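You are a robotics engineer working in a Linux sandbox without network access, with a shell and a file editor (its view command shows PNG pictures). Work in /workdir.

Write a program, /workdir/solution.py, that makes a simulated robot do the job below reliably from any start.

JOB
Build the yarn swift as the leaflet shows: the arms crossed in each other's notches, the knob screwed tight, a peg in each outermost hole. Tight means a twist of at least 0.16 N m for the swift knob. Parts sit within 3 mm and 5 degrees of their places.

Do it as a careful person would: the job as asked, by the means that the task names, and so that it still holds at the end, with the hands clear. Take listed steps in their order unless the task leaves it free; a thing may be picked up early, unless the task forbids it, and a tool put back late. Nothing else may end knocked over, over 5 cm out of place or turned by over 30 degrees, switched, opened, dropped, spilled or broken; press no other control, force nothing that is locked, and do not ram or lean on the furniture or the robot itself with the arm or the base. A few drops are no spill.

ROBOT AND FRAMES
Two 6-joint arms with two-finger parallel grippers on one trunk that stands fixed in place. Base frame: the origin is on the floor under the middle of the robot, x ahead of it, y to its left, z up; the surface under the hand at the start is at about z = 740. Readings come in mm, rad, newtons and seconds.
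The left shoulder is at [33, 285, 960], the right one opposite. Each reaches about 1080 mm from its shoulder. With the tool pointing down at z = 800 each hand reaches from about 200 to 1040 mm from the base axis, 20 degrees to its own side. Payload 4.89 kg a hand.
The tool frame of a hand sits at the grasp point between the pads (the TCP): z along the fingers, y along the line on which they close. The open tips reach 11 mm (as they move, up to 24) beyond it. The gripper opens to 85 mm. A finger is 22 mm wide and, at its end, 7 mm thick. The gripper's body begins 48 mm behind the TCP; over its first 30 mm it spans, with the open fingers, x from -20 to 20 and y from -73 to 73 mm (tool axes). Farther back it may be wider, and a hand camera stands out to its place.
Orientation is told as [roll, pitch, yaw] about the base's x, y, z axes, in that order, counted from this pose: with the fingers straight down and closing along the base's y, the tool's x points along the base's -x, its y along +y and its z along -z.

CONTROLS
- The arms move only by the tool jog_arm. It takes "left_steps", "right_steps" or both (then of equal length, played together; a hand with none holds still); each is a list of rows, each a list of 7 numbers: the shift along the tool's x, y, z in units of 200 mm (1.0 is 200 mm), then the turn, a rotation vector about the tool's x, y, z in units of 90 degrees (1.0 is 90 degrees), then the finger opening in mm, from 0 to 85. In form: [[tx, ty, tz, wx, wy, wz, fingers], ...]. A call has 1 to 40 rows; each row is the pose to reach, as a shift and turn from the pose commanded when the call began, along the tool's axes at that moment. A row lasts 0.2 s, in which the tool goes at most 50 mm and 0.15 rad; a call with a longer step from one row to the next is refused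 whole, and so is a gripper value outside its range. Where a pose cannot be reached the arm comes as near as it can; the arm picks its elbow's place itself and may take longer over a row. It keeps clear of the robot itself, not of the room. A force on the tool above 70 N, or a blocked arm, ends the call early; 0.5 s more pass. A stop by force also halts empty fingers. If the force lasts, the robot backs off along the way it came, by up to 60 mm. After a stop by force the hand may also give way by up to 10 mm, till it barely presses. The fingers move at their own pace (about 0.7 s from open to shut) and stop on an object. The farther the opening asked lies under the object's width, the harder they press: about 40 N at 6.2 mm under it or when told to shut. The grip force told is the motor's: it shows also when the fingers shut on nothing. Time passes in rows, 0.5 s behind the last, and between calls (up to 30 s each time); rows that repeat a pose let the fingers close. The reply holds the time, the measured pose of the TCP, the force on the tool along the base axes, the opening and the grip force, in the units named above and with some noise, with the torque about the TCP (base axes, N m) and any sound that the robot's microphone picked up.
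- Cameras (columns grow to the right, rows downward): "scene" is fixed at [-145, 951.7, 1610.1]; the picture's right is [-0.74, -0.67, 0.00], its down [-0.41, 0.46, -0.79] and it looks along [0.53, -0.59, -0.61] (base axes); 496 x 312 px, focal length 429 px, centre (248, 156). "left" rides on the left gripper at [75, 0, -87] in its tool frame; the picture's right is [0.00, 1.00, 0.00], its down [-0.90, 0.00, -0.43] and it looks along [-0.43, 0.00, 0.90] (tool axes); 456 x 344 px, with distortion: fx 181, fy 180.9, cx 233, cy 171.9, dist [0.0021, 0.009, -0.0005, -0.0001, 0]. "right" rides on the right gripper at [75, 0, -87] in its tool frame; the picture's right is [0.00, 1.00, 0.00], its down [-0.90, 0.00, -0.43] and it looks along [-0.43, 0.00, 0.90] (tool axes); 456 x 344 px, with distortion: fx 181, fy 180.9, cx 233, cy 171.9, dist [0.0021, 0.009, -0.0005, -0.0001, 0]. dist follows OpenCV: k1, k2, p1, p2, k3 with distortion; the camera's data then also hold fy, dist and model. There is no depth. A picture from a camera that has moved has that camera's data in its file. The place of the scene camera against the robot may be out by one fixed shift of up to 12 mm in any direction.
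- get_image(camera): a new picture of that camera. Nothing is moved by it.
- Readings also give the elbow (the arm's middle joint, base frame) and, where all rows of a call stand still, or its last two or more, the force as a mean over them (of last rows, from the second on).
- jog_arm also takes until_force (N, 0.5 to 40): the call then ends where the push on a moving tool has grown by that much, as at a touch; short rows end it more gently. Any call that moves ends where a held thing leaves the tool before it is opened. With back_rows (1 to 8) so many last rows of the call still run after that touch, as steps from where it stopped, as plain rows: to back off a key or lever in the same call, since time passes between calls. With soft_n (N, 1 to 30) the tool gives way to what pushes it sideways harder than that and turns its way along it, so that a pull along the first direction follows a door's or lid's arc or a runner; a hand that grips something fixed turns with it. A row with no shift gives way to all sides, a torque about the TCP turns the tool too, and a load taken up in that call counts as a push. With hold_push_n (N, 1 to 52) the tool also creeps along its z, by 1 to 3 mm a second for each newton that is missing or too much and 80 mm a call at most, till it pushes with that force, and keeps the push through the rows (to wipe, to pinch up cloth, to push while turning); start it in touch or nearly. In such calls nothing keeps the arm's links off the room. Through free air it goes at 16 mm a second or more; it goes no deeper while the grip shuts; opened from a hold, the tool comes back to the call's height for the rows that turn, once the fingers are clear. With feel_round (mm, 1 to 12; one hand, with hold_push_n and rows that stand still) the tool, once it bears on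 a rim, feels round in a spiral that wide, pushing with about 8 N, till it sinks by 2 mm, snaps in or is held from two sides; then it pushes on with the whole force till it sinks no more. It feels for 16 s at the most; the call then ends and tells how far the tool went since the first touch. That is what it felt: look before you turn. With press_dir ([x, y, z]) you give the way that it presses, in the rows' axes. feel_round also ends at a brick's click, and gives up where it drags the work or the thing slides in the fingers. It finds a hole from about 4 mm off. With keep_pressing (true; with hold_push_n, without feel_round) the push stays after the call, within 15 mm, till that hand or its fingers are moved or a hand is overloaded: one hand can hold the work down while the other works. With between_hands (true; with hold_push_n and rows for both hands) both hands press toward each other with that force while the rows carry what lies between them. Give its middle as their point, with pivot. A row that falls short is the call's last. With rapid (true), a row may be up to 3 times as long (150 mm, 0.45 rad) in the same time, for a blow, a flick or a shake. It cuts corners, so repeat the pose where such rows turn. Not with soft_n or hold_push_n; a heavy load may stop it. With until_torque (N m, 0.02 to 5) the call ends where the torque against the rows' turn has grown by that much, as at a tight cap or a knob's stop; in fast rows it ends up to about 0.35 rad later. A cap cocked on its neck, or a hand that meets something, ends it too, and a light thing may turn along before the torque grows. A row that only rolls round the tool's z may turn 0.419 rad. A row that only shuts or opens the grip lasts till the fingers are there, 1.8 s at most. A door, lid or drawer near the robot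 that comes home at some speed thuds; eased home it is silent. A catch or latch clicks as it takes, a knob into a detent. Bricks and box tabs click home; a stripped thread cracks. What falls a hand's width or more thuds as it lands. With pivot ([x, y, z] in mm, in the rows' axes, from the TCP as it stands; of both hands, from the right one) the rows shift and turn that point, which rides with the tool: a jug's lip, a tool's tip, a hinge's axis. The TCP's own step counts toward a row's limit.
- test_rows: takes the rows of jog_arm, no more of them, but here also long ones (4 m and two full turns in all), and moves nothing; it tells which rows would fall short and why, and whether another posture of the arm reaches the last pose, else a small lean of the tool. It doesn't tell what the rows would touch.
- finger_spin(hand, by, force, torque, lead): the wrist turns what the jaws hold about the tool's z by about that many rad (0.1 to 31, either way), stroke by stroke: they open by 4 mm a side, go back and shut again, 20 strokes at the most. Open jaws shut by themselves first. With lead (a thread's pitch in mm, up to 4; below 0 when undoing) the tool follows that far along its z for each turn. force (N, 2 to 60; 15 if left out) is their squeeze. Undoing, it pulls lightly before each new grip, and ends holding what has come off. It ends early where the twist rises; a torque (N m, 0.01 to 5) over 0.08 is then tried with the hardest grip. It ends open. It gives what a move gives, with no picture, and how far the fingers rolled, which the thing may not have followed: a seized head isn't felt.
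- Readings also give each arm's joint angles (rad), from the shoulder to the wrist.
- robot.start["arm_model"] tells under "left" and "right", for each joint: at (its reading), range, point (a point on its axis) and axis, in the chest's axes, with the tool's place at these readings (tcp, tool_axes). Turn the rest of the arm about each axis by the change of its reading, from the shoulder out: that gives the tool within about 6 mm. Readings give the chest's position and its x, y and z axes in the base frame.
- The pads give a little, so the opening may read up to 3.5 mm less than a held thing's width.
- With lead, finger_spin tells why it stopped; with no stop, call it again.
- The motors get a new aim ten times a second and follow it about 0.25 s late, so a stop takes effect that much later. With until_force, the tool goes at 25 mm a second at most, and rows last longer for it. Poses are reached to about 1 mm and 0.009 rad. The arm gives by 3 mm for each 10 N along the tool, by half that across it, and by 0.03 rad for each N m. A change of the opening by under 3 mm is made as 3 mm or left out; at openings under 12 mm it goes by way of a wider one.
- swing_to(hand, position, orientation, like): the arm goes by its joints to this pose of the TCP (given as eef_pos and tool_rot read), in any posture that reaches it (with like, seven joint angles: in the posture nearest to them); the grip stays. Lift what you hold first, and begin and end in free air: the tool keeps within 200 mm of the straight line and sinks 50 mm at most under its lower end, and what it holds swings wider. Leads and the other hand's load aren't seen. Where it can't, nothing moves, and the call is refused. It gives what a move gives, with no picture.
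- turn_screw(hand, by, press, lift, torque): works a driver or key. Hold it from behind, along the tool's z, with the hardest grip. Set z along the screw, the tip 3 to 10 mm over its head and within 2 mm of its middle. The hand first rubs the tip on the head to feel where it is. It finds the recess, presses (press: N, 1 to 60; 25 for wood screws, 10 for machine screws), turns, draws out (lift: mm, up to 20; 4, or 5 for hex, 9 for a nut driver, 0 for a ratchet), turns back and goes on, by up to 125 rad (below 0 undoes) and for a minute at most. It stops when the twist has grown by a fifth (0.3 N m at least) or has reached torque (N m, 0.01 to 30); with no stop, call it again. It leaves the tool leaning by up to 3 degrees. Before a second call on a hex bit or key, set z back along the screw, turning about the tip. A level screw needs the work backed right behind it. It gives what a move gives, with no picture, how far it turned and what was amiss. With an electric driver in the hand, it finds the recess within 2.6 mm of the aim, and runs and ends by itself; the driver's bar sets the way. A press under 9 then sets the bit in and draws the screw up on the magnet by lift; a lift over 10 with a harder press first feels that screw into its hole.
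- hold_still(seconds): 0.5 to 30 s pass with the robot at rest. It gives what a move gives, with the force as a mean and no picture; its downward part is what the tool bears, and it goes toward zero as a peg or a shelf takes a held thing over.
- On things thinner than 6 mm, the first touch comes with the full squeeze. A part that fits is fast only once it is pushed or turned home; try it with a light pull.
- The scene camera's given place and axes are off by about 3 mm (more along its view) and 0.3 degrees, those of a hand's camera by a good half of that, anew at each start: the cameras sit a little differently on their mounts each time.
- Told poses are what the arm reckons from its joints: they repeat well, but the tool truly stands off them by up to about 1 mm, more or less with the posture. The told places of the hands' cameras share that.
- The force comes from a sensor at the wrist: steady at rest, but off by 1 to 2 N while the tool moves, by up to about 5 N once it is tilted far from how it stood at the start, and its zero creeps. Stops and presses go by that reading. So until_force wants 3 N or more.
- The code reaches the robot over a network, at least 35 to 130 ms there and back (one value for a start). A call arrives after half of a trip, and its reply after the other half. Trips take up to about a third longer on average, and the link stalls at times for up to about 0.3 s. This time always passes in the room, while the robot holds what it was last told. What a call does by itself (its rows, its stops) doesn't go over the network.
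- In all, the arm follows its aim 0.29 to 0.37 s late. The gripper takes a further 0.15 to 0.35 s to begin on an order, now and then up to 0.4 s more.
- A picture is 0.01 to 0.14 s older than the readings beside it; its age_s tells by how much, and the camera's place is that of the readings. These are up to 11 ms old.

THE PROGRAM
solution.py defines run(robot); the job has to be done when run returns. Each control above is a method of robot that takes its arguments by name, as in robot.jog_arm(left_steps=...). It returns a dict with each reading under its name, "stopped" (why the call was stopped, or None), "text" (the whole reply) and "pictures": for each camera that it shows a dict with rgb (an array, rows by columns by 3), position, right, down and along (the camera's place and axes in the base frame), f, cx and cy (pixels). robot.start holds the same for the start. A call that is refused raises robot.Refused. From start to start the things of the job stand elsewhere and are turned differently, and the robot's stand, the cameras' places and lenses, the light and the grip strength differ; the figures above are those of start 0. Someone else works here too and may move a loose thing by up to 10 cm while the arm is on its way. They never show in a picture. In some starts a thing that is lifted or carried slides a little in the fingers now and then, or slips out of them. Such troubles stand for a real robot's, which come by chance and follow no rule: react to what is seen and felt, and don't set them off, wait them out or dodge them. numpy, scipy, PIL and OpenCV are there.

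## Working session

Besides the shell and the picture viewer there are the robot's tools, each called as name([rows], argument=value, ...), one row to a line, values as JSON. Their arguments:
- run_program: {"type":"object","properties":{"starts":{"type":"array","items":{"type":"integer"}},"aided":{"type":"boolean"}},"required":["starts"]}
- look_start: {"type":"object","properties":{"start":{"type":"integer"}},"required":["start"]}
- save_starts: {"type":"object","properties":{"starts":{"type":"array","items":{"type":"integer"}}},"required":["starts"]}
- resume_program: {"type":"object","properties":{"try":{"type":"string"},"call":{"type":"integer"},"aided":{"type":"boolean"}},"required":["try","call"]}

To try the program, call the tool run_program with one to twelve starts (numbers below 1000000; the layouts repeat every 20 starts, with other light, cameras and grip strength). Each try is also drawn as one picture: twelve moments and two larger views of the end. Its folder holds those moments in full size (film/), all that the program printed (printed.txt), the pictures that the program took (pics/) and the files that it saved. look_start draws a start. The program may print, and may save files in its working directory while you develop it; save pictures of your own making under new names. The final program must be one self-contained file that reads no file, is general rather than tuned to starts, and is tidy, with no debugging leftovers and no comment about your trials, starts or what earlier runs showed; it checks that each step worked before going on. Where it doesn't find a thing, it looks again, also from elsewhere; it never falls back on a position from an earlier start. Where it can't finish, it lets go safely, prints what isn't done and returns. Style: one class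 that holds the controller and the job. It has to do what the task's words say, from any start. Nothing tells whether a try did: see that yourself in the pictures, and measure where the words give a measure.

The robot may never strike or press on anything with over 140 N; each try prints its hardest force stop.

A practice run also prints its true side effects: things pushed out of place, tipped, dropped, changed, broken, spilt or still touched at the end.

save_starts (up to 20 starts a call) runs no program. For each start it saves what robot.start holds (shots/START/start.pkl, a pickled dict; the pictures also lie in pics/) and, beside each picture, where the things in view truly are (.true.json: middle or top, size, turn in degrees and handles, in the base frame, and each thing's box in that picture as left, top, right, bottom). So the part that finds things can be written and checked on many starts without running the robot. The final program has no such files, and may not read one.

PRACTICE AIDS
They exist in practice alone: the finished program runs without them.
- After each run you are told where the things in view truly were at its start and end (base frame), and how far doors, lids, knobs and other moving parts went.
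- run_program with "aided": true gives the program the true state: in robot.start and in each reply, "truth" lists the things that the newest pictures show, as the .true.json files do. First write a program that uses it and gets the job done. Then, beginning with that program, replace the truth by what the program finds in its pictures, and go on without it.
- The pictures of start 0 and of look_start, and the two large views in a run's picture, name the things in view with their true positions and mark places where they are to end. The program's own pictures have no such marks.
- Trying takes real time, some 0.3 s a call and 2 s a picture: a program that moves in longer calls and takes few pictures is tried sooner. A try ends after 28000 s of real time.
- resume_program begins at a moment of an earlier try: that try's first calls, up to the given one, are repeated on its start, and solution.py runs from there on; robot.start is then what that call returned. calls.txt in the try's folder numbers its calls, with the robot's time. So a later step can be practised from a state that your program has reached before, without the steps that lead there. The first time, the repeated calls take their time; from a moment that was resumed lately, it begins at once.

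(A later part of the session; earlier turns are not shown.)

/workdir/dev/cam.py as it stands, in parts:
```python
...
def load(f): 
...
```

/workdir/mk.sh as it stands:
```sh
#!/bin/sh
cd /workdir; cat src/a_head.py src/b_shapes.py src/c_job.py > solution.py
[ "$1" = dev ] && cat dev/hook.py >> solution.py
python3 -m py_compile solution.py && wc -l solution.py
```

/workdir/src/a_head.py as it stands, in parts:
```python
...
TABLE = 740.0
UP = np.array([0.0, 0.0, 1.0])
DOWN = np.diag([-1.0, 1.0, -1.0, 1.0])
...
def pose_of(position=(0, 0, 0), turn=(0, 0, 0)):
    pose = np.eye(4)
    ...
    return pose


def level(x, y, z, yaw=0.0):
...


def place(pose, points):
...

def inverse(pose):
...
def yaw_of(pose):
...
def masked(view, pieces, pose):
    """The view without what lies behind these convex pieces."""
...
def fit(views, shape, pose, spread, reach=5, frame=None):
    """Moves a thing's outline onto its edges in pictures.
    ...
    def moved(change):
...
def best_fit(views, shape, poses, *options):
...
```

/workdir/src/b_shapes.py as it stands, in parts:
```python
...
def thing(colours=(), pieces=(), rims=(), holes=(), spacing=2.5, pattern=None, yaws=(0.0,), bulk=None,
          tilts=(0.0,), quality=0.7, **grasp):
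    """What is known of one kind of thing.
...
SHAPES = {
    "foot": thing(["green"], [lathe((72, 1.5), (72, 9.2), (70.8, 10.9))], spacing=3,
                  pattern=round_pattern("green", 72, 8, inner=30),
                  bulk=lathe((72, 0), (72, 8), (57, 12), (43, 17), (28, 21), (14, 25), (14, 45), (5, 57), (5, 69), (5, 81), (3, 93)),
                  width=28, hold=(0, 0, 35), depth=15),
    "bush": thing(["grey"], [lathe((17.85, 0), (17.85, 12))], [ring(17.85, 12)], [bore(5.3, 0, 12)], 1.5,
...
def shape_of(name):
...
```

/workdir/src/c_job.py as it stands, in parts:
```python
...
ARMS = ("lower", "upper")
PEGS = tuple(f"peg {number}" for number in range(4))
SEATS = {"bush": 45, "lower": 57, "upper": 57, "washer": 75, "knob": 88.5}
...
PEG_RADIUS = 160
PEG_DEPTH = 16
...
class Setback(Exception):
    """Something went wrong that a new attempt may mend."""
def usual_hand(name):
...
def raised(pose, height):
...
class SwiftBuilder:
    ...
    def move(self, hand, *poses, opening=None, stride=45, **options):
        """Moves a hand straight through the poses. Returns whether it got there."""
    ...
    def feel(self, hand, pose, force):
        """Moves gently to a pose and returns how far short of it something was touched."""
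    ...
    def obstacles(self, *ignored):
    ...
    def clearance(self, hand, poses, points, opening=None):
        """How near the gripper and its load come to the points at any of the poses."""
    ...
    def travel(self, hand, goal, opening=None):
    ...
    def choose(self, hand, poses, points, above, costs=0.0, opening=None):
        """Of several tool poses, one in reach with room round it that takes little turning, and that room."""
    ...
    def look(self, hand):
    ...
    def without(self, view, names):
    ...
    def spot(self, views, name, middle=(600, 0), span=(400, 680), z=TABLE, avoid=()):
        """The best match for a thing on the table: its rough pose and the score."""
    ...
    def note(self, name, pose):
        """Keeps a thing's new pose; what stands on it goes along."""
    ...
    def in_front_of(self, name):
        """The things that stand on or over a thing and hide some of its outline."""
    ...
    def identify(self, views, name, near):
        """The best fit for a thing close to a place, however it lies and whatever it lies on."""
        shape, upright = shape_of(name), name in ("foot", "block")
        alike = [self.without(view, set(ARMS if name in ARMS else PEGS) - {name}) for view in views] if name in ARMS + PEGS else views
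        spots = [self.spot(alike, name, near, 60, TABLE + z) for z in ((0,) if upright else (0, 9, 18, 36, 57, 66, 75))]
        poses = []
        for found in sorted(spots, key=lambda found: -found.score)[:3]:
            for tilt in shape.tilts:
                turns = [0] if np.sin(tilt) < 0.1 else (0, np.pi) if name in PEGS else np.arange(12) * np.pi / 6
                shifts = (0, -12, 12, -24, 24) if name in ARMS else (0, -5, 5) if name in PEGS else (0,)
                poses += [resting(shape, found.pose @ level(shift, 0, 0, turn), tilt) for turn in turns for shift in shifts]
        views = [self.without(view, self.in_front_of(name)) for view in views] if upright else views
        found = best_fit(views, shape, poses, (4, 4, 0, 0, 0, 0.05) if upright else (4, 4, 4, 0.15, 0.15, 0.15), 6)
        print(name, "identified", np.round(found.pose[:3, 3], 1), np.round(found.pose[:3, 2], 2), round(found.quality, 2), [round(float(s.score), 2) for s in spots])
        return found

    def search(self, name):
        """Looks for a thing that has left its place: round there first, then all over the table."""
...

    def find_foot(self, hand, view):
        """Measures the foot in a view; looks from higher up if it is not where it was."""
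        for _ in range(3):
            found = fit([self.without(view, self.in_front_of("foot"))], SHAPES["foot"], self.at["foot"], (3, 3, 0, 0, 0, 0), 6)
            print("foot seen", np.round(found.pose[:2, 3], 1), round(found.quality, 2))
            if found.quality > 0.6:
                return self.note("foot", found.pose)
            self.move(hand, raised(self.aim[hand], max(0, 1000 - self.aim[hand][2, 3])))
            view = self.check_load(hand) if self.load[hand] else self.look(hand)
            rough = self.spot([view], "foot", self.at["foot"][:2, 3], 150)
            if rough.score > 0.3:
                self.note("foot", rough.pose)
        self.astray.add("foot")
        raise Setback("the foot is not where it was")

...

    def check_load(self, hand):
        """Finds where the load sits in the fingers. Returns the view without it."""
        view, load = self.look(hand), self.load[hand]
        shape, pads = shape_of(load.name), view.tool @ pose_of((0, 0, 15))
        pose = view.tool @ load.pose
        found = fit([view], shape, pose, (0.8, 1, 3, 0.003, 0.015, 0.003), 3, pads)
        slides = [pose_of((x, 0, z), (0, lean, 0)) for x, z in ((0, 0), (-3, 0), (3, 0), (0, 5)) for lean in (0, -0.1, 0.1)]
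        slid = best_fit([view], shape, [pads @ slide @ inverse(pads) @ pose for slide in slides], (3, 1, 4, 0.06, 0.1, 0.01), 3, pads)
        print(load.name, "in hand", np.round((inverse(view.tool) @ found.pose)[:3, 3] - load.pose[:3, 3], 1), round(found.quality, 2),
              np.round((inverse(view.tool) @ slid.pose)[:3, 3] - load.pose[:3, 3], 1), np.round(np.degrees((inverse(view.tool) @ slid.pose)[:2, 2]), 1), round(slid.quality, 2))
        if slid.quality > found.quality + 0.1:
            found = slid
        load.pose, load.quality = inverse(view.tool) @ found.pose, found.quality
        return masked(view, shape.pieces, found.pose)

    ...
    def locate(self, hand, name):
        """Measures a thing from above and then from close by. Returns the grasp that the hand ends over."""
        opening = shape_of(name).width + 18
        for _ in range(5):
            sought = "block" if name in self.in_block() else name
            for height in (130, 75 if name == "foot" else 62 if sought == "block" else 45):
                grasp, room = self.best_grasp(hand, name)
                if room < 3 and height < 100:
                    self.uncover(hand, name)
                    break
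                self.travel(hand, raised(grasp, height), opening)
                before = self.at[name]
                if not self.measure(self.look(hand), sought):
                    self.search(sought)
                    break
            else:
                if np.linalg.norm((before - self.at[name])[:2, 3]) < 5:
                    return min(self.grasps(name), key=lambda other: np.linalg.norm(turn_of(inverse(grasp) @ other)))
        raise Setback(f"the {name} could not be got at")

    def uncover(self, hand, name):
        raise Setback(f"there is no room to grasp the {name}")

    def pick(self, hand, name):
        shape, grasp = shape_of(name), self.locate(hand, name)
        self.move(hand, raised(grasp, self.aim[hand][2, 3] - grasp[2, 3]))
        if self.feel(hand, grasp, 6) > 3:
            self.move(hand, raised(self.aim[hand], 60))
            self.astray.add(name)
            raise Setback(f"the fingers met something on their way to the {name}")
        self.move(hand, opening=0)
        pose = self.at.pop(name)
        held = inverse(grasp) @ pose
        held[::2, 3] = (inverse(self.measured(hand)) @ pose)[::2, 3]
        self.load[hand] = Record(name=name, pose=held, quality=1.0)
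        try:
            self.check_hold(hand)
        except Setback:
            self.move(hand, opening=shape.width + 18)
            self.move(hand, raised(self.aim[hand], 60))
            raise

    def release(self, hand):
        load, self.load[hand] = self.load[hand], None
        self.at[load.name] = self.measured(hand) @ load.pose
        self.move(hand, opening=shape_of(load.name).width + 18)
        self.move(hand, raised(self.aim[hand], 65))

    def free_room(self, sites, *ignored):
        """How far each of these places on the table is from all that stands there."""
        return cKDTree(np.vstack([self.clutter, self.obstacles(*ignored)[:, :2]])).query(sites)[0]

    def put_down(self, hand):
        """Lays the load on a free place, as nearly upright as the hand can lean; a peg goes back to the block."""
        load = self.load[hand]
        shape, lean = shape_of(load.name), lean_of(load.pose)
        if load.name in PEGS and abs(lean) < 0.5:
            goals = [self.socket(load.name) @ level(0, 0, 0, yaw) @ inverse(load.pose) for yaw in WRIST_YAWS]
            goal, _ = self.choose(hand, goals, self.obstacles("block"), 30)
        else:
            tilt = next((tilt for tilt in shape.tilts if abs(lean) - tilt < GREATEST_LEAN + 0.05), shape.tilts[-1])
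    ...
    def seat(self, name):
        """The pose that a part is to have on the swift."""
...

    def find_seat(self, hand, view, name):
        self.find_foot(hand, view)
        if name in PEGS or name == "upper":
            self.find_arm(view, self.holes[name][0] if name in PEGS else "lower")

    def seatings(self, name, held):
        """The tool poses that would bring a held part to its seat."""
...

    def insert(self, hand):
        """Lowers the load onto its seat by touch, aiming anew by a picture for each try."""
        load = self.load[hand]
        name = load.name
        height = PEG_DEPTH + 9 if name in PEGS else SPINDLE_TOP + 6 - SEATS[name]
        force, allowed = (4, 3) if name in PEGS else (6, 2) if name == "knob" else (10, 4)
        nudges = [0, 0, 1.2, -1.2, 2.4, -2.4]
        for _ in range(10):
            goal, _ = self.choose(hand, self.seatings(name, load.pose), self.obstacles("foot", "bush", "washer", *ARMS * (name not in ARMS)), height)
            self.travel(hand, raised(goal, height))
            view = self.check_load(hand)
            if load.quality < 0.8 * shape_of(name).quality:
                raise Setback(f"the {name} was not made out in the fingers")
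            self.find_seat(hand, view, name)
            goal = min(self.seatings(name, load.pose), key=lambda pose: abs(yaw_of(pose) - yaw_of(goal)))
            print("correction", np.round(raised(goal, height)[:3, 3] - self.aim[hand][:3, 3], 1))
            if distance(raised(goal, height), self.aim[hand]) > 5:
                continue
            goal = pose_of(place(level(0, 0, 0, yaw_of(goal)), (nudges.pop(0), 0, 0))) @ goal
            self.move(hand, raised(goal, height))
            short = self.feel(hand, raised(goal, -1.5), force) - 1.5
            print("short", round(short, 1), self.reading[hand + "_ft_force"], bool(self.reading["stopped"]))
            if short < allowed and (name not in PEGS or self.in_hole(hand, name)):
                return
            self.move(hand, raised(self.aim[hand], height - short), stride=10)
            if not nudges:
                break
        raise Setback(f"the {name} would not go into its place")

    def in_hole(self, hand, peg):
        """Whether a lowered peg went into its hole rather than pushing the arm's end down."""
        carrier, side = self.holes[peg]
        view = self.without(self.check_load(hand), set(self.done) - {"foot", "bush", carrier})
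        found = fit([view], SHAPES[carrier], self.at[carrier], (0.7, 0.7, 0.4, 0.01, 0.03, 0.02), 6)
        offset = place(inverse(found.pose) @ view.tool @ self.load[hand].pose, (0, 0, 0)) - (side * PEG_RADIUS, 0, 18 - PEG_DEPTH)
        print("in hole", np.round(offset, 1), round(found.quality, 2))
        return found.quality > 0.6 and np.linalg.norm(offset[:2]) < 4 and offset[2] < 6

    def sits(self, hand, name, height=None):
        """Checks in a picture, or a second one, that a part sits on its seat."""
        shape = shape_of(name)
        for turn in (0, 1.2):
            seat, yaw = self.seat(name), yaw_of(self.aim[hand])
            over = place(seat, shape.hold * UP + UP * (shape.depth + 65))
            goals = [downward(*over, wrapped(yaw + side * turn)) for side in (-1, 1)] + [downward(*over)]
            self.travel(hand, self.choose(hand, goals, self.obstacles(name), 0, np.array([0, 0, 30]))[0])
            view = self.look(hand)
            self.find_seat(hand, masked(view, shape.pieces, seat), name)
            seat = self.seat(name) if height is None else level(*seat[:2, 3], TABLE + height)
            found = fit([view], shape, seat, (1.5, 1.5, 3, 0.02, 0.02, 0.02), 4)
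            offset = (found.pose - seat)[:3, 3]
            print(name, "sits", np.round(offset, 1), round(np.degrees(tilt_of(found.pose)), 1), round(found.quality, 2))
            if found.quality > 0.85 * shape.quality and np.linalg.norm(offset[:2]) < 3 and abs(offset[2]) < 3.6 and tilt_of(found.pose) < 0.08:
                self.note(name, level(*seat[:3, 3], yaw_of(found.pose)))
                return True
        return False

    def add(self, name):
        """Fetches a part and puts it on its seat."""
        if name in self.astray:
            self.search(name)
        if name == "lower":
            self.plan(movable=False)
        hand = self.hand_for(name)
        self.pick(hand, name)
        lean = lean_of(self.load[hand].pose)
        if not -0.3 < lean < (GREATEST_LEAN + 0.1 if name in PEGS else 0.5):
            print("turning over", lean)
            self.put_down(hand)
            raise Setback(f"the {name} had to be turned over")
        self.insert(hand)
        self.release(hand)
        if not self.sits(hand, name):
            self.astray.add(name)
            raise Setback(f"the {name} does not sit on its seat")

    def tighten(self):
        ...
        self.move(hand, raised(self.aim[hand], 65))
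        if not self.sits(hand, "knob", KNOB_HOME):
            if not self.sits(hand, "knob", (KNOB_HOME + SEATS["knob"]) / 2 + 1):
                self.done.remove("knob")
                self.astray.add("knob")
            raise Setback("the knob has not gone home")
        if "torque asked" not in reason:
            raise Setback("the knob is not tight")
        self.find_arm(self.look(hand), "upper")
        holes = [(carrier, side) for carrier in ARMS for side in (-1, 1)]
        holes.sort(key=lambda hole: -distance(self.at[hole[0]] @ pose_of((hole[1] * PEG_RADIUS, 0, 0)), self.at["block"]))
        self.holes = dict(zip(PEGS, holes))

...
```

```bash
cd /workdir && grep -h "in hand" runs/01[24]*/log.txt | sed 's/.*c[0-9]* //' | grep -E "^(lower|upper)" ; echo; grep -h "in hand" runs/014*/log.txt | sed 's/.*c[0-9]* //' | grep -E "^(bush|washer|knob)"; echo;  grep -h -E "in hand|in hole|short" runs/014_start{3,9,15}/log.txt | sed 's/.*c[0-9][0-9]* //' | grep -A1 -E "^(peg|in hole)" | grep -v '^--' | cut -c1-100 | head -70
```

```text
lower in hand [ 0.1  0.4 -0.4] 0.91 [ 0.  -0.1 -0.3] [-0.5  2.3] 0.97
lower in hand [-0.  -0.2 -0.4] 0.9 [-0.1 -0.5 -0.3] [-0.5  1. ] 0.93
lower in hand [-0. -0. -0.] 0.91 [-0.1 -0.3  0. ] [-0.5  1. ] 0.92
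lower in hand [ 0. -0. -0.] 0.92 [ 0.  -0.2 -0. ] [-0.2  0.8] 0.94
lower in hand [ 0. -0.  0.] 0.91 [ 0.  -0.2 -0. ] [-0.1  0.8] 0.94
lower in hand [ 0. -0. -0.] 0.9 [-0.  -0.2  0. ] [-0.4  0.7] 0.89
lower in hand [ 0.2  0.4 -0.2] 0.9 [ 0.2 -0.2 -0.2] [-0.5  2.6] 0.94
upper in hand [ 0.3  0.1 -1.8] 0.97 [ 0.4  0.1 -2. ] [-0.2  0. ] 0.97
lower in hand [ 0.  -0.1 -0.4] 0.95 [-0.  -0.1 -0.3] [-0.6 -0.1] 0.95
upper in hand [ 0.2 -0.3  0.7] 0.93 [ 0.2 -0.2  0.5] [ 1.5 -0.2] 0.93
lower in hand [-0.  -0.3 -0.3] 0.93 [-0.3 -0.2  0.1] [-0.7  0. ] 1.0
upper in hand [ 0.1 -0.4 -0.5] 0.94 [ 0.1 -0.3 -0.5] [-0.3 -0.3] 0.94
lower in hand [-0.2  0.7 -0.3] 0.84 [-0.4  0.6 -0. ] [-0.3  0.3] 0.89
upper in hand [-0.2  0.6 -0.6] 0.94 [-0.3  0.7 -0.5] [ 0.4 -0. ] 0.94
lower in hand [-0.1  0.4 -0.3] 0.89 [-0.2  0.4 -0.2] [-0.4 -0. ] 0.89
upper in hand [ 0.   0.3 -0.8] 0.97 [ 0.   0.3 -0.6] [-0.3 -0.1] 0.97

bush in hand [ 1.2 -1.1  0.4] 0.86 [ 1.7 -1.1 -0.3] [-1.   0.5] 0.86
washer in hand [-0.2 -0.9  0.3] 0.69 [-0.9 -0.9  1.2] [0.4 0.5] 0.71
knob in hand [-0.2 -1.   0.2] 0.95 [-2.5 -1.1  1.9] [3.3 0.4] 1.0
bush in hand [ 0.3 -0.5  0.5] 0.78 [ 0.6 -0.9  0.1] [-0.  -0.4] 0.79
washer in hand [-0.5 -1.   0.7] 0.78 [-1.6 -0.9  2.3] [8.4 0.9] 0.82
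knob in hand [-0.2 -0.7  0.5] 0.91 [-0.  -0.6  0.4] [ 6.7 -0. ] 0.93
knob in hand [-0.1 -0.1  0.1] 0.88 [ 1.7  0.2 -0.5] [ 2.9 -0.8] 0.95
bush in hand [ 0.4  0.3 -0.5] 0.82 [ 0.5  0.4 -0.7] [-0.3 -0.1] 0.81
washer in hand [ 0.1  0.3 -0.8] 0.67 [-0.2  0.3 -0.4] [ 0.3 -0. ] 0.68
knob in hand [-0.   0.3 -0.1] 0.99 [0.1 0.4 0. ] [-0.9 -0.5] 1.0
bush in hand [0.5 0.3 0.2] 0.88 [ 1.   0.3 -0.3] [-0.5  0.1] 0.89
washer in hand [0.6 0.2 0.4] 0.67 [-0.2  0.2  1.5] [ 3.2 -0.3] 0.75
knob in hand [0.1 0.3 0.4] 0.98 [-0.   0.4  0.9] [-1.  -0.4] 0.96
bush in hand [ 0.5 -0.5 -0.1] 0.81 [ 0.7 -0.5 -0.2] [-0.1 -0. ] 0.81
washer in hand [ 0.1 -0.5 -0.5] 0.68 [ 0.2 -0.5 -0.6] [ 0.4 -0.6] 0.68
knob in hand [ 0.5 -0.5  1. ] 1.0 [ 1.6 -0.6  0.1] [-1.3  0.1] 1.0

peg 0 in hand [0.3 0.1 1. ] 0.95 [ 5.  -0.2 -1.5] [-8.6  0.6] 1.0
short -1.2 [0.3, 0.3, -0.1] False
peg 0 in hand [ 0.2 -0.  -0.1] 0.82 [-2.2 -0.2 -1.9] [2.5 0.3] 0.88
in hole [ 0.4  0.1 -0.1] 0.98
peg 1 in hand [0.4 0.  1.2] 1.0 [ 0.8 -0.1  0.6] [-0.   0.3] 1.0
short -1.0 [0.3, 0.6, 0.0] False
peg 1 in hand [ 0.1  0.1 -0. ] 0.8 [-2.4 -0.1 -1.9] [2.6 0.3] 0.88
in hole [-0.3  0.6 -0.5] 0.97
peg 2 in hand [0.2 0.1 1.1] 0.9 [ 5.3 -0.1 -0.9] [-8.5  0.5] 0.92
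short -0.8 [0.5, 0.3, -0.2] False
peg 2 in hand [0.3 0.  0. ] 0.83 [-3.4 -0.2  0.1] [6.9 0.6] 0.92
in hole [ 0.4 -0.2 -1. ] 0.97
peg 3 in hand [-0.   0.2  0.5] 0.9 [ 0.1  0.2 -0.4] [0.7 0. ] 0.92
short -1.2 [0.7, -0.1, 0.2] False
peg 3 in hand [0.2 0.1 0.1] 0.81 [ 0.8  0.  -1.1] [0.4 0.2] 0.81
in hole [ 0.1 -0.3 -0.4] 0.99
bush in hand [ 0.5 -0.5 -0.1] 0.81 [ 0.7 -0.5 -0.2] [-0.1 -0. ] 0.81
peg 0 in hand [-0.  -0.6  0.2] 0.97 [-0.5 -0.7  1.4] [-0.6  0.2] 0.97
short -0.7 [-0.6, -0.6, 0.9] False
peg 0 in hand [ 0.2  0.  -0. ] 0.78 [-2.8  0.1 -1.7] [3.1 0. ] 0.82
in hole [ 0.1  0.4 -0.1] 0.99
peg 1 in hand [-0.2 -0.6 -0.5] 0.95 [-0.2 -0.7 -0.6] [0.3 0.2] 0.95
short 5.5 [-0.4, -0.1, 2.6] True
peg 1 in hand [ 0.1 -0.1 -0.1] 0.95 [ 0.1 -0.1 -0.3] [0.2 0.2] 0.95
short -0.7 [-0.3, 0.3, 0.5] False
peg 1 in hand [0.2 0.1 0. ] 0.78 [-4.2  0.5  1.1] [ 7.1 -0.5] 0.87
in hole [-0.5 -0.1 -0.3] 0.97
peg 2 in hand [ 0.1 -0.7  0.3] 0.95 [ 0.2 -0.8  0.4] [-0.2  0.4] 0.95
short -1.0 [-0.4, 0.0, 1.0] False
peg 2 in hand [ 0.1  0.  -0. ] 0.8 [-5.3 -0.2  3.6] [5.9 0.7] 0.86
in hole [-0.4  0.4  0.6] 0.97
peg 3 in hand [-0.  -0.5 -0.3] 0.97 [-0.  -0.6 -0. ] [-0.2  0.1] 0.98
short -1.1 [0.3, -0.1, 0.8] False
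peg 3 in hand [ 0.1 -0.1 -0. ] 0.79 [-3.6 -0.3 -0.1] [7.  0.8] 0.86
in hole [-0.3 -0.3  0.4] 1.0
bush in hand [ 0.4  0.3 -0.5] 0.82 [ 0.5  0.4 -0.7] [-0.3 -0.1] 0.81
peg 0 in hand [-0.3  0.2 -0.9] 0.95 [-0.6  0.1 -0.8] [0.2 0.2] 0.94
short -0.4 [0.7, 0.4, 0.2] False
peg 0 in hand [-0.  0. -0.] 0.8 [-3.6 -0.4  0.1] [7.  1.2] 0.87
in hole [-0.5  0.6  0.6] 0.99
peg 1 in hand [-0.5  0.2 -1.3] 0.97 [-1.1  0.1 -0.7] [0.5 0.2] 0.93
short -1.2 [1.0, -0.2, 0.1] False
peg 1 in hand [-0.2  0.1  0.5] 0.72 [-5.8  0.2  4.9] [5.4 0.1] 0.8
in hole [-0.3 -0.4 -0.4] 0.99
peg 2 in hand [-0.6  0.2 -1.2] 0.97 [-1.   0.1 -0.8] [0.4 0.2] 0.97
peg 2 in hand [-0.5  0.  -0.1] 0.8 [-0.6 -0.1 -0.4] [1.1 0.2] 0.87
peg 2 in hand [ 0.1 -0.   0.1] 0.94 [ 0.2 -0.1  0.2] [0.5 0.2] 0.97
peg 2 in hand [-0.2 -0.  -0.1] 1.0 [-0.3 -0.1 -0.2] [0.9 0.2] 1.0
peg 2 in hand [-0.3  0.2  0.4] 0.87 [ 2.5 -0.2 -0.8] [-6.3  0.6] 0.94
peg 2 in hand [-0.6 -0.  -0. ] 0.86 [-0.6 -0.1 -0.5] [1.  0.2] 0.89
peg 2 in hand [-0.1  0.  -0. ] 0.92 [-0.  -0.  -0.5] [1.1 0.2] 0.89
peg 2 in hand [-0. -0. -0.] 0.86 [ 0.8 -0.1 -1.9] [1.8 0.2] 0.89
peg 2 in hand [-0.1 -0.   0. ] 0.79 [-0.3 -0.3  0.3] [0.2 0.3] 0.85
short -0.9 [-0.2, -0.5, 0.8] False
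peg 2 in hand [-0.  0.  0.] 0.76 [-2.7 -0.2 -1.4] [3.  0.4] 0.87
in hole [-0.6 -1.9  2.1] 1.0
peg 3 in hand [ 0.2  0.2 -0. ] 0.97 [-0.3  0.2  1.4] [-0.9  0.2] 0.97
short -0.9 [0.8, 0.2, 0.8] False
peg 3 in hand [ 0.2 -0.   0. ] 0.8 [-3.5  0.   0.1] [ 6.6 -0.1] 0.85
in hole [0.4 0.1 0.5] 0.97
```

```bash
cd /workdir && sed -n '120,140p' runs/014_start12/calls.txt | cut -c1-200; python3 dev/t_trouble.py 014_start12
```

```text
120 143.3 s jog_arm
121 143.3 s get_image
122 144.5 s jog_arm
123 147.2 s jog_arm
124 148.7 s jog_arm
125 148.8 s test_rows
126 152.1 s jog_arm
127 152.2 s get_image
128 153.6 s jog_arm
129 155.4 s jog_arm
130 156.9 s jog_arm
131 157.0 s test_rows
132 158.1 s jog_arm
133 158.1 s get_image
134 159.6 s jog_arm
135 161.5 s jog_arm
136 162.8 s jog_arm
137 162.8 s test_rows
138 164.0 s jog_arm
139 164.0 s get_image
140 165.3 s jog_arm
014_start12
   012 swift foot moved [-200. -141.    0.] stand_foot/locate
   021 bush slid [3.  0.1 0.7] tilt 0 tool 0
   032 lower slid [-0.4  0.6 -0.5] tilt 2 tool 0
   045 lower slid [ 0.3 -0.2  0.4] tilt 3 tool 0
   049 swift arm1 moved [ -2. -11.   0.] add/search/circle
   077 peg 1 slid [-1.7 -1.  -0.1] tilt 1 tool 1
   078 peg 1 slid [-2.  -0.5 -0.4] tilt 1 tool 1
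   079 peg 1 slid [-1.8 -0.9 -0.2] tilt 1 tool 1
   080 peg 1 slid [-2.  -0.9 -0.2] tilt 1 tool 1
```

```bash
cd /workdir && sed -n '76,140p' runs/014_start12/log.txt | cut -c1-170 | grep -A40 "peg 1 t" | head -48; cat > solution.py <<'EOF'
def run(robot):
    print(robot.start['left_eef_pos'])
    r = robot.jog_arm(left_steps=[[0,0,0,0,0,0,0]]*3, hold_push_n=10, feel_round=3)
    print(r['stopped'], r['t'], r['left_eef_pos'], r['left_ft_force'], [l for l in r['text'].split('\n') if not l.startswith(('left_','right_','truth','chest'))])
EOF
```

```text
-- peg 1 t 572.2 call 329
v73rc333 block measured [ 788.6 -261.6  740. ] 1.0
v74rc336 block measured [ 788.1 -261.5  740. ] 0.98
v75rc342 peg 1 in hand [-0.4 -1.  -0.6] 0.91 [-0.9 -1.4  0.4] [-1.2  1. ] 0.94
foot seen [553.  -90.7] 0.0
v76rc344 peg 1 in hand [-0.6 -0.   0. ] 0.92 [-1.4 -0.   1.2] [0.3 0. ] 0.94
foot seen [552.8 -92.4] 1.0
lower seen [0.4 0.3 0. ] -0.5 0.89
correction [  -1.1    0.5 -101.2]
v77rc347 peg 1 in hand [-0.2 -0.  -0.2] 0.97 [ 3.3 -0.3 -0.6] [-6.5  0.7] 1.0
foot seen [552.8 -92.4] 0.0
v78rc349 peg 1 in hand [ 0.  -0.   0.1] 0.86 [ 0.9 -0.1 -1.8] [1.8 0.1] 0.92
```

resume_program(try="runs/014_start12", call=129, aided=true)

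```text
start 12: the program ran to its end; ended at 175 s after 1 calls; force stops 0; side effects: hw arm0 is still touched; picture: runs/015_start12/film.png
truly, at the start (base frame, mm): swift foot middle [753.0, 52.0, 786.0], turned -142.0 degrees; bearing bush middle [608.0, 21.0, 746.0], turned -54.0 degrees; swift arm middle [632.0, 227.0, 749.0], turned -2.0 degrees; swift arm middle [641.0, 349.0, 749.0], turned -22.0 degrees; brass washer middle [539.0, -297.0, 758.0], turned -88.0 degrees; yarn peg middle [800.0, -194.0, 799.0], turned -100.0 degrees; yarn peg middle [792.0, -238.0, 799.0], turned -100.0 degrees; yarn peg middle [784.0, -282.0, 799.0], turned -100.0 degrees; yarn peg middle [776.0, -327.0, 799.0], turned -100.0 degrees; swift knob middle [679.0, -124.0, 754.0], turned -133.0 degrees; fittings board middle [539.0, -297.0, 748.0], turned -88.0 degrees; yarn peg block middle [788.0, -260.0, 751.0], turned -100.0 degrees
truly, at the end (base frame, mm): swift foot middle [555.0, -86.0, 786.0], turned -67.0 degrees; bearing bush middle [555.0, -85.0, 791.0], turned 6.0 degrees; swift arm middle [555.0, -85.0, 806.0], turned 30.0 degrees; swift arm middle [641.0, 349.0, 749.0], turned -22.0 degrees; brass washer middle [539.0, -297.0, 758.0], turned -88.0 degrees; yarn peg middle [800.0, -194.0, 799.0], turned -100.0 degrees; yarn peg middle [792.0, -238.0, 799.0], turned -100.0 degrees; yarn peg middle [784.0, -282.0, 799.0], turned -100.0 degrees; yarn peg middle [776.0, -327.0, 799.0], turned -100.0 degrees; swift knob middle [679.0, -124.0, 754.0], turned -133.0 degrees; fittings board middle [539.0, -297.0, 748.0], turned -88.0 degrees; yarn peg block middle [788.0, -260.0, 751.0], turned -100.0 degrees; leaflet middle [991.0,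 2.0, 873.0], turned -83.0 degrees
[554.5, -89.7, 844.5]
None 174.7 [555.6, -85.7, 822.5] [-4.5, 0.8, 9.0] ['t: 174.7', "left joints allow a turn about the tool's z of: [4.189, -1.92]", 'the left tool went since the first touch: [1.2, 4.4, -0.2]']
```

```bash
cd /workdir && cat > solution.py <<'EOF'
def run(robot):
    print(robot.start['left_eef_pos'], robot.start['left_ft_force'])
    for k in range(3):
        d = robot.start['left_eef_pos'][2] - 822 if k == 0 else r['left_eef_pos'][2] - 822
        n = max(1, int(d / 4))
        r = robot.jog_arm(left_steps=[[0,0,d/200*(i+1)/n,0,0,0,0] for i in range(n)], until_force=10)
        print(r['stopped'], r['t'], r['left_eef_pos'], r['left_ft_force'], r['left_torque'])
        if not r['stopped']: break
EOF
```

```text
(no output)
```

resume_program(try="runs/014_start12", call=129, aided=true)

```text
start 12: the program ran to its end; ended at 157 s after 1 calls; force stops 0; side effects: hw arm0 is still touched; picture: runs/016_start12/film.png
truly, at the start (base frame, mm): swift foot middle [753.0, 52.0, 786.0], turned -142.0 degrees; bearing bush middle [608.0, 21.0, 746.0], turned -54.0 degrees; swift arm middle [632.0, 227.0, 749.0], turned -2.0 degrees; swift arm middle [641.0, 349.0, 749.0], turned -22.0 degrees; brass washer middle [539.0, -297.0, 758.0], turned -88.0 degrees; yarn peg middle [800.0, -194.0, 799.0], turned -100.0 degrees; yarn peg middle [792.0, -238.0, 799.0], turned -100.0 degrees; yarn peg middle [784.0, -282.0, 799.0], turned -100.0 degrees; yarn peg middle [776.0, -327.0, 799.0], turned -100.0 degrees; swift knob middle [679.0, -124.0, 754.0], turned -133.0 degrees; fittings board middle [539.0, -297.0, 748.0], turned -88.0 degrees; yarn peg block middle [788.0, -260.0,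 751.0], turned -100.0 degrees
truly, at the end (base frame, mm): swift foot middle [553.0, -89.0, 786.0], turned -67.0 degrees; bearing bush middle [554.0, -89.0, 791.0], turned 6.0 degrees; swift arm middle [554.0, -90.0, 807.0], turned 30.0 degrees; swift arm middle [641.0, 349.0, 749.0], turned -22.0 degrees; brass washer middle [539.0, -297.0, 758.0], turned -88.0 degrees; yarn peg middle [800.0, -194.0, 799.0], turned -100.0 degrees; yarn peg middle [792.0, -238.0, 799.0], turned -100.0 degrees; yarn peg middle [784.0, -282.0, 799.0], turned -100.0 degrees; yarn peg middle [776.0, -327.0, 799.0], turned -100.0 degrees; swift knob middle [679.0, -124.0, 754.0], turned -133.0 degrees; fittings board middle [539.0, -297.0, 748.0], turned -88.0 degrees; yarn peg block middle [788.0, -260.0, 751.0], turned -100.0 degrees; leaflet middle [991.0, 2.0, 873.0], turned -83.0 degrees
[554.5, -89.7, 844.5] [-1.4, 0.3, -1.3]
None 157.1 [554.0, -90.2, 823.4] [-1.9, 2.6, 0.2] [0.06, 0.08, 0.02]
```

```bash
cd /workdir && cp src/c_job.py dev/c_job_014.py && python3 - <<'EOF'
s=open('src/c_job.py').read()
def rep(a,b):
    global s
    assert s.count(a)==1,(s.count(a),a)
    s=s.replace(a,b)
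rep('''        views = [self.without(view, self.in_front_of(name)) for view in views] if upright else views
        found = best_fit(views, shape, poses, (4, 4, 0, 0, 0, 0.05) if upright else (4, 4, 4, 0.15, 0.15, 0.15), 6)
''','''        if upright:
            fits = [best_fit([self.without(view, self.in_front_of(name))], shape, poses, (4, 4, 0, 0, 0, 0.05), 6) for view in views]
            found = max(fits, key=lambda found: found.quality)
        else:
            flat, askew = (best_fit(views, shape, poses, (4, 4, 4, lean, lean, 0.15), 6) for lean in (0, 0.15))
            print("flat", round(flat.quality, 2), "askew", round(askew.quality, 2), np.round(askew.pose[:3, 2], 2))
            found = askew if askew.quality > flat.quality + 0.1 else flat
''')
a=s.index('    def find_foot('); b=s.index('    def check_load(')
s=s[:a]+'''    def find_foot(self, view):
        """Measures the foot in a view. Returns whether it is about where it was."""
        found = fit([self.without(view, self.in_front_of("foot"))], SHAPES["foot"], self.at["foot"], (3, 3, 0, 0, 0, 0), 6)
        print("foot seen", np.round(found.pose[:2, 3], 1), round(found.quality, 2))
        if found.quality > 0.6:
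            self.note("foot", found.pose)
        return found.quality > 0.6

    def find_arm(self, view, name):
        """Measures how far an arm on the spindle has turned. Returns whether it was made out."""
        view = self.without(view, set(self.done) - {"foot", "bush", name})
        hub = level(*self.at["foot"][:2, 3], TABLE + SEATS[name], yaw_of(self.at[name]))
        widest = 45 if "upper" in self.done else 90
        for turn in sorted(np.radians(np.arange(-widest, widest, 3)), key=abs):
            found = fit([view], SHAPES[name], hub @ level(0, 0, 0, turn), (0.7, 0.7, 0.4, 0.003, 0.006, 0.05), 6)
            if found.quality > 0.85 * SHAPES[name].quality:
                print(name, "seen", np.round((found.pose - hub)[:3, 3], 1), round(np.degrees(yaw_of(inverse(hub) @ found.pose)), 1), round(found.quality, 2))
                self.at.update(self.cross(yaw_of(inverse(hub) @ found.pose)))
                self.at[name] = found.pose
                return True
        return False

    def swing(self, turn):
        """The motion of a turn about the spindle."""
        hub = level(*self.at["foot"][:3, 3])
        return hub @ level(0, 0, 0, turn) @ inverse(hub)

    def cross(self, turn=0.0):
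        """The poses that the arms on the spindle and their pegs would have after a turn."""
        return {part: self.swing(turn) @ self.at[part] for part in ARMS + PEGS if part in self.done}

'''+s[b:]
rep('''    def check_load(self, hand):
        """Finds where the load sits in the fingers. Returns the view without it."""''','''    def check_load(self, hand):
        """Finds where the load sits in the fingers. Returns the view without it."""''')
rep('''        if slid.quality > found.quality + 0.1:''','''        if slid.quality > found.quality + (0.025 if load.name in ARMS else 0.1):''')
rep('''                if room < 3 and height < 100:
                    self.uncover(hand, name)
                    break
''','''                if room < 3 and height < 100 and self.uncover(hand, name):
                    break
''')
rep('''    def uncover(self, hand, name):
        raise Setback(f"there is no room to grasp the {name}")
''','''    def uncover(self, hand, name):
        """Turns the cross if that makes room to grasp a thing. Returns whether it did."""
        if not self.cross():
            return False
        others = self.obstacles(name, *self.done)
        grasps = [raised(grasp, height) for grasp in self.grasps(name) for height in (0, 25, 50)]
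        rooms = {}
        for side in (-1, 1):
            for turn in side * np.arange(0, 0.85, 0.1):
                points = np.vstack([place(pose, shape_of(part).bulk) for part, pose in self.cross(turn).items()])
                if turn and cKDTree(others).query(points)[0].min() < 18:
                    break
                clearances = [self.clearance(hand, [grasp], points, shape_of(name).width + 18) for grasp in grasps]
                rooms[turn] = min(np.reshape(clearances, (-1, 3)).min(1).max(), 35) - abs(turn)
        turn = max(rooms, key=rooms.get)
        print("uncover", name, round(turn, 2), round(rooms[0], 1), round(rooms[turn], 1))
        if rooms[turn] < rooms[0] + 5:
            return False
        self.turn_cross(hand, turn)
        return True

    def turn_cross(self, hand, turn):
        """Takes an arm loosely between the fingers and leads it round the spindle."""
        arms = [name for name in ARMS if name in self.done]
        for attempt in range(2):
            forks = [self.at[name] @ level(side * 80, 0, 0, flip) @ pose_of(UP * 29) @ DOWN
                     for name in arms for side in (-1, 1) for flip in (0, np.pi)]
            strain = np.array([100.0 * (abs(yaw_of(fork) + turn) > 2.2) for fork in forks])
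            fork, _ = self.choose(hand, forks, self.obstacles(*arms), 70, strain, 48)
            self.travel(hand, raised(fork, 70), 48)
            if not attempt:
                self.find_swift(hand, self.look(hand), arms[-1])
        if self.feel(hand, fork, 4) < 3:
            self.move(hand, opening=33)
            self.move(hand, *(self.swing(share * turn) @ fork for share in np.linspace(0.1, 1, 10)), until_force=8)
            self.at.update(self.cross(yaw_of(self.aim[hand]) - yaw_of(fork)))
            self.move(hand, opening=48)
        self.move(hand, raised(self.aim[hand], 70))
        self.find_swift(hand, self.look(hand), arms[-1])
''')
rep('''            self.move(hand, raised(self.aim[hand], 60))
            raise

''','''            self.move(hand, raised(self.aim[hand], 60))
            raise
        self.move(hand, raised(self.aim[hand], 24), stride=8)

''')
rep('''    def find_seat(self, hand, view, name):
        self.find_foot(hand, view)
        if name in PEGS or name == "upper":
            self.find_arm(view, self.holes[name][0] if name in PEGS else "lower")
''','''    def carrier(self, name):
        """The arm whose direction decides a part's seat, if any."""
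        return self.holes[name][0] if name in PEGS else "lower" if name == "upper" else None

    def find_swift(self, hand, view, arm):
        """Measures the foot, and an arm on it if one is named; looks from higher up if they have moved."""
        for attempt in range(3):
            foot_seen = self.find_foot(view)
            if self.find_arm(view, arm) if arm and (foot_seen or not attempt) else foot_seen:
                return
            self.move(hand, raised(self.aim[hand], max(0, 1000 - self.aim[hand][2, 3])))
            view = self.check_load(hand) if self.load[hand] else self.look(hand)
            rough = self.spot([view], "foot", self.at["foot"][:2, 3], 150)
            if rough.score > 0.3:
                self.note("foot", rough.pose)
        self.astray.add("foot")
        raise Setback("the swift is not where it was")
''')
rep('''            goal, _ = self.choose(hand, self.seatings(name, load.pose), self.obstacles("foot", "bush", "washer", *ARMS * (name not in ARMS)), height)
''','''            goals = self.seatings(name, load.pose)
            hidden = [np.clip(place(inverse(goal), self.at["foot"][:3, 3])[0] + self.hub_offset, None, 0) for goal in goals]
''' if False else '''            goals = self.seatings(name, load.pose)
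            costs = np.array([self.hiding(goal) for goal in goals]) if name in PEGS else 0.0
            goal, _ = self.choose(hand, goals, self.obstacles("foot", "bush", "washer", *ARMS * (name not in ARMS)), height, costs)
''')
rep('''    def insert(self, hand):''','''    def hiding(self, tool):
        """A cost for a tool pose at a peg hole that grows as the gripper comes between the camera and the hub."""
        ahead = place(inverse(level(*tool[:3, 3], yaw_of(tool))), self.at["foot"][:3, 3])[0] / PEG_RADIUS
        return 30 * max(ahead - 0.15, 0) + 4 * max(-ahead - 0.6, 0)

    def insert(self, hand):''')
rep('''            self.find_seat(hand, view, name)
            goal = min(''','''            self.find_swift(hand, view, self.carrier(name))
            goal = min(''')
rep('''            short = self.feel(hand, raised(goal, -1.5), force) - 1.5
            print("short", round(short, 1), self.reading[hand + "_ft_force"], bool(self.reading["stopped"]))
''','''            for _ in range(1 if name in PEGS else 3):
                short = self.feel(hand, raised(goal, -1.5), force) - 1.5
                print("short", round(short, 1), self.reading[hand + "_ft_force"], bool(self.reading["stopped"]))
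                if not allowed <= short < height - 11:
                    break
''')
rep('''        view = self.without(self.check_load(hand), set(self.done) - {"foot", "bush", carrier})
        found = fit([view], SHAPES[carrier], self.at[carrier], (0.7, 0.7, 0.4, 0.01, 0.03, 0.02), 6)
        offset = place(inverse(found.pose) @ view.tool @ self.load[hand].pose, (0, 0, 0)) - (side * PEG_RADIUS, 0, 18 - PEG_DEPTH)
''','''        view = self.without(self.look(hand), set(self.done) - {"foot", "bush", carrier})
        pose = view.tool @ self.load[hand].pose
        found = fit([masked(view, SHAPES["peg"].pieces, pose)], SHAPES[carrier], self.at[carrier], (0.7, 0.7, 0.4, 0.01, 0.03, 0.02), 6)
        offset = place(inverse(found.pose) @ pose, (0, 0, 0)) - (side * PEG_RADIUS, 0, 18 - PEG_DEPTH)
''')
rep('''            self.find_seat(hand, masked(view, shape.pieces, seat), name)
''','''            self.find_swift(hand, masked(view, shape.pieces, seat), self.carrier(name))
''')
rep('''        if name in self.astray:
            self.search(name)
        if name == "lower":''','''        if name in self.astray:
            if np.linalg.norm((self.at[name] - self.seat(name))[:2, 3]) < 12 and self.sits(usual_hand(name), name):
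                return
            self.search(name)
        if name == "lower":''')
rep('''        self.find_arm(self.look(hand), "upper")
''','''        self.find_swift(hand, self.look(hand), "upper")
''')
open('src/c_job.py','w').write(s)
EOF
./mk.sh dev
```

```text
1321 solution.py
```

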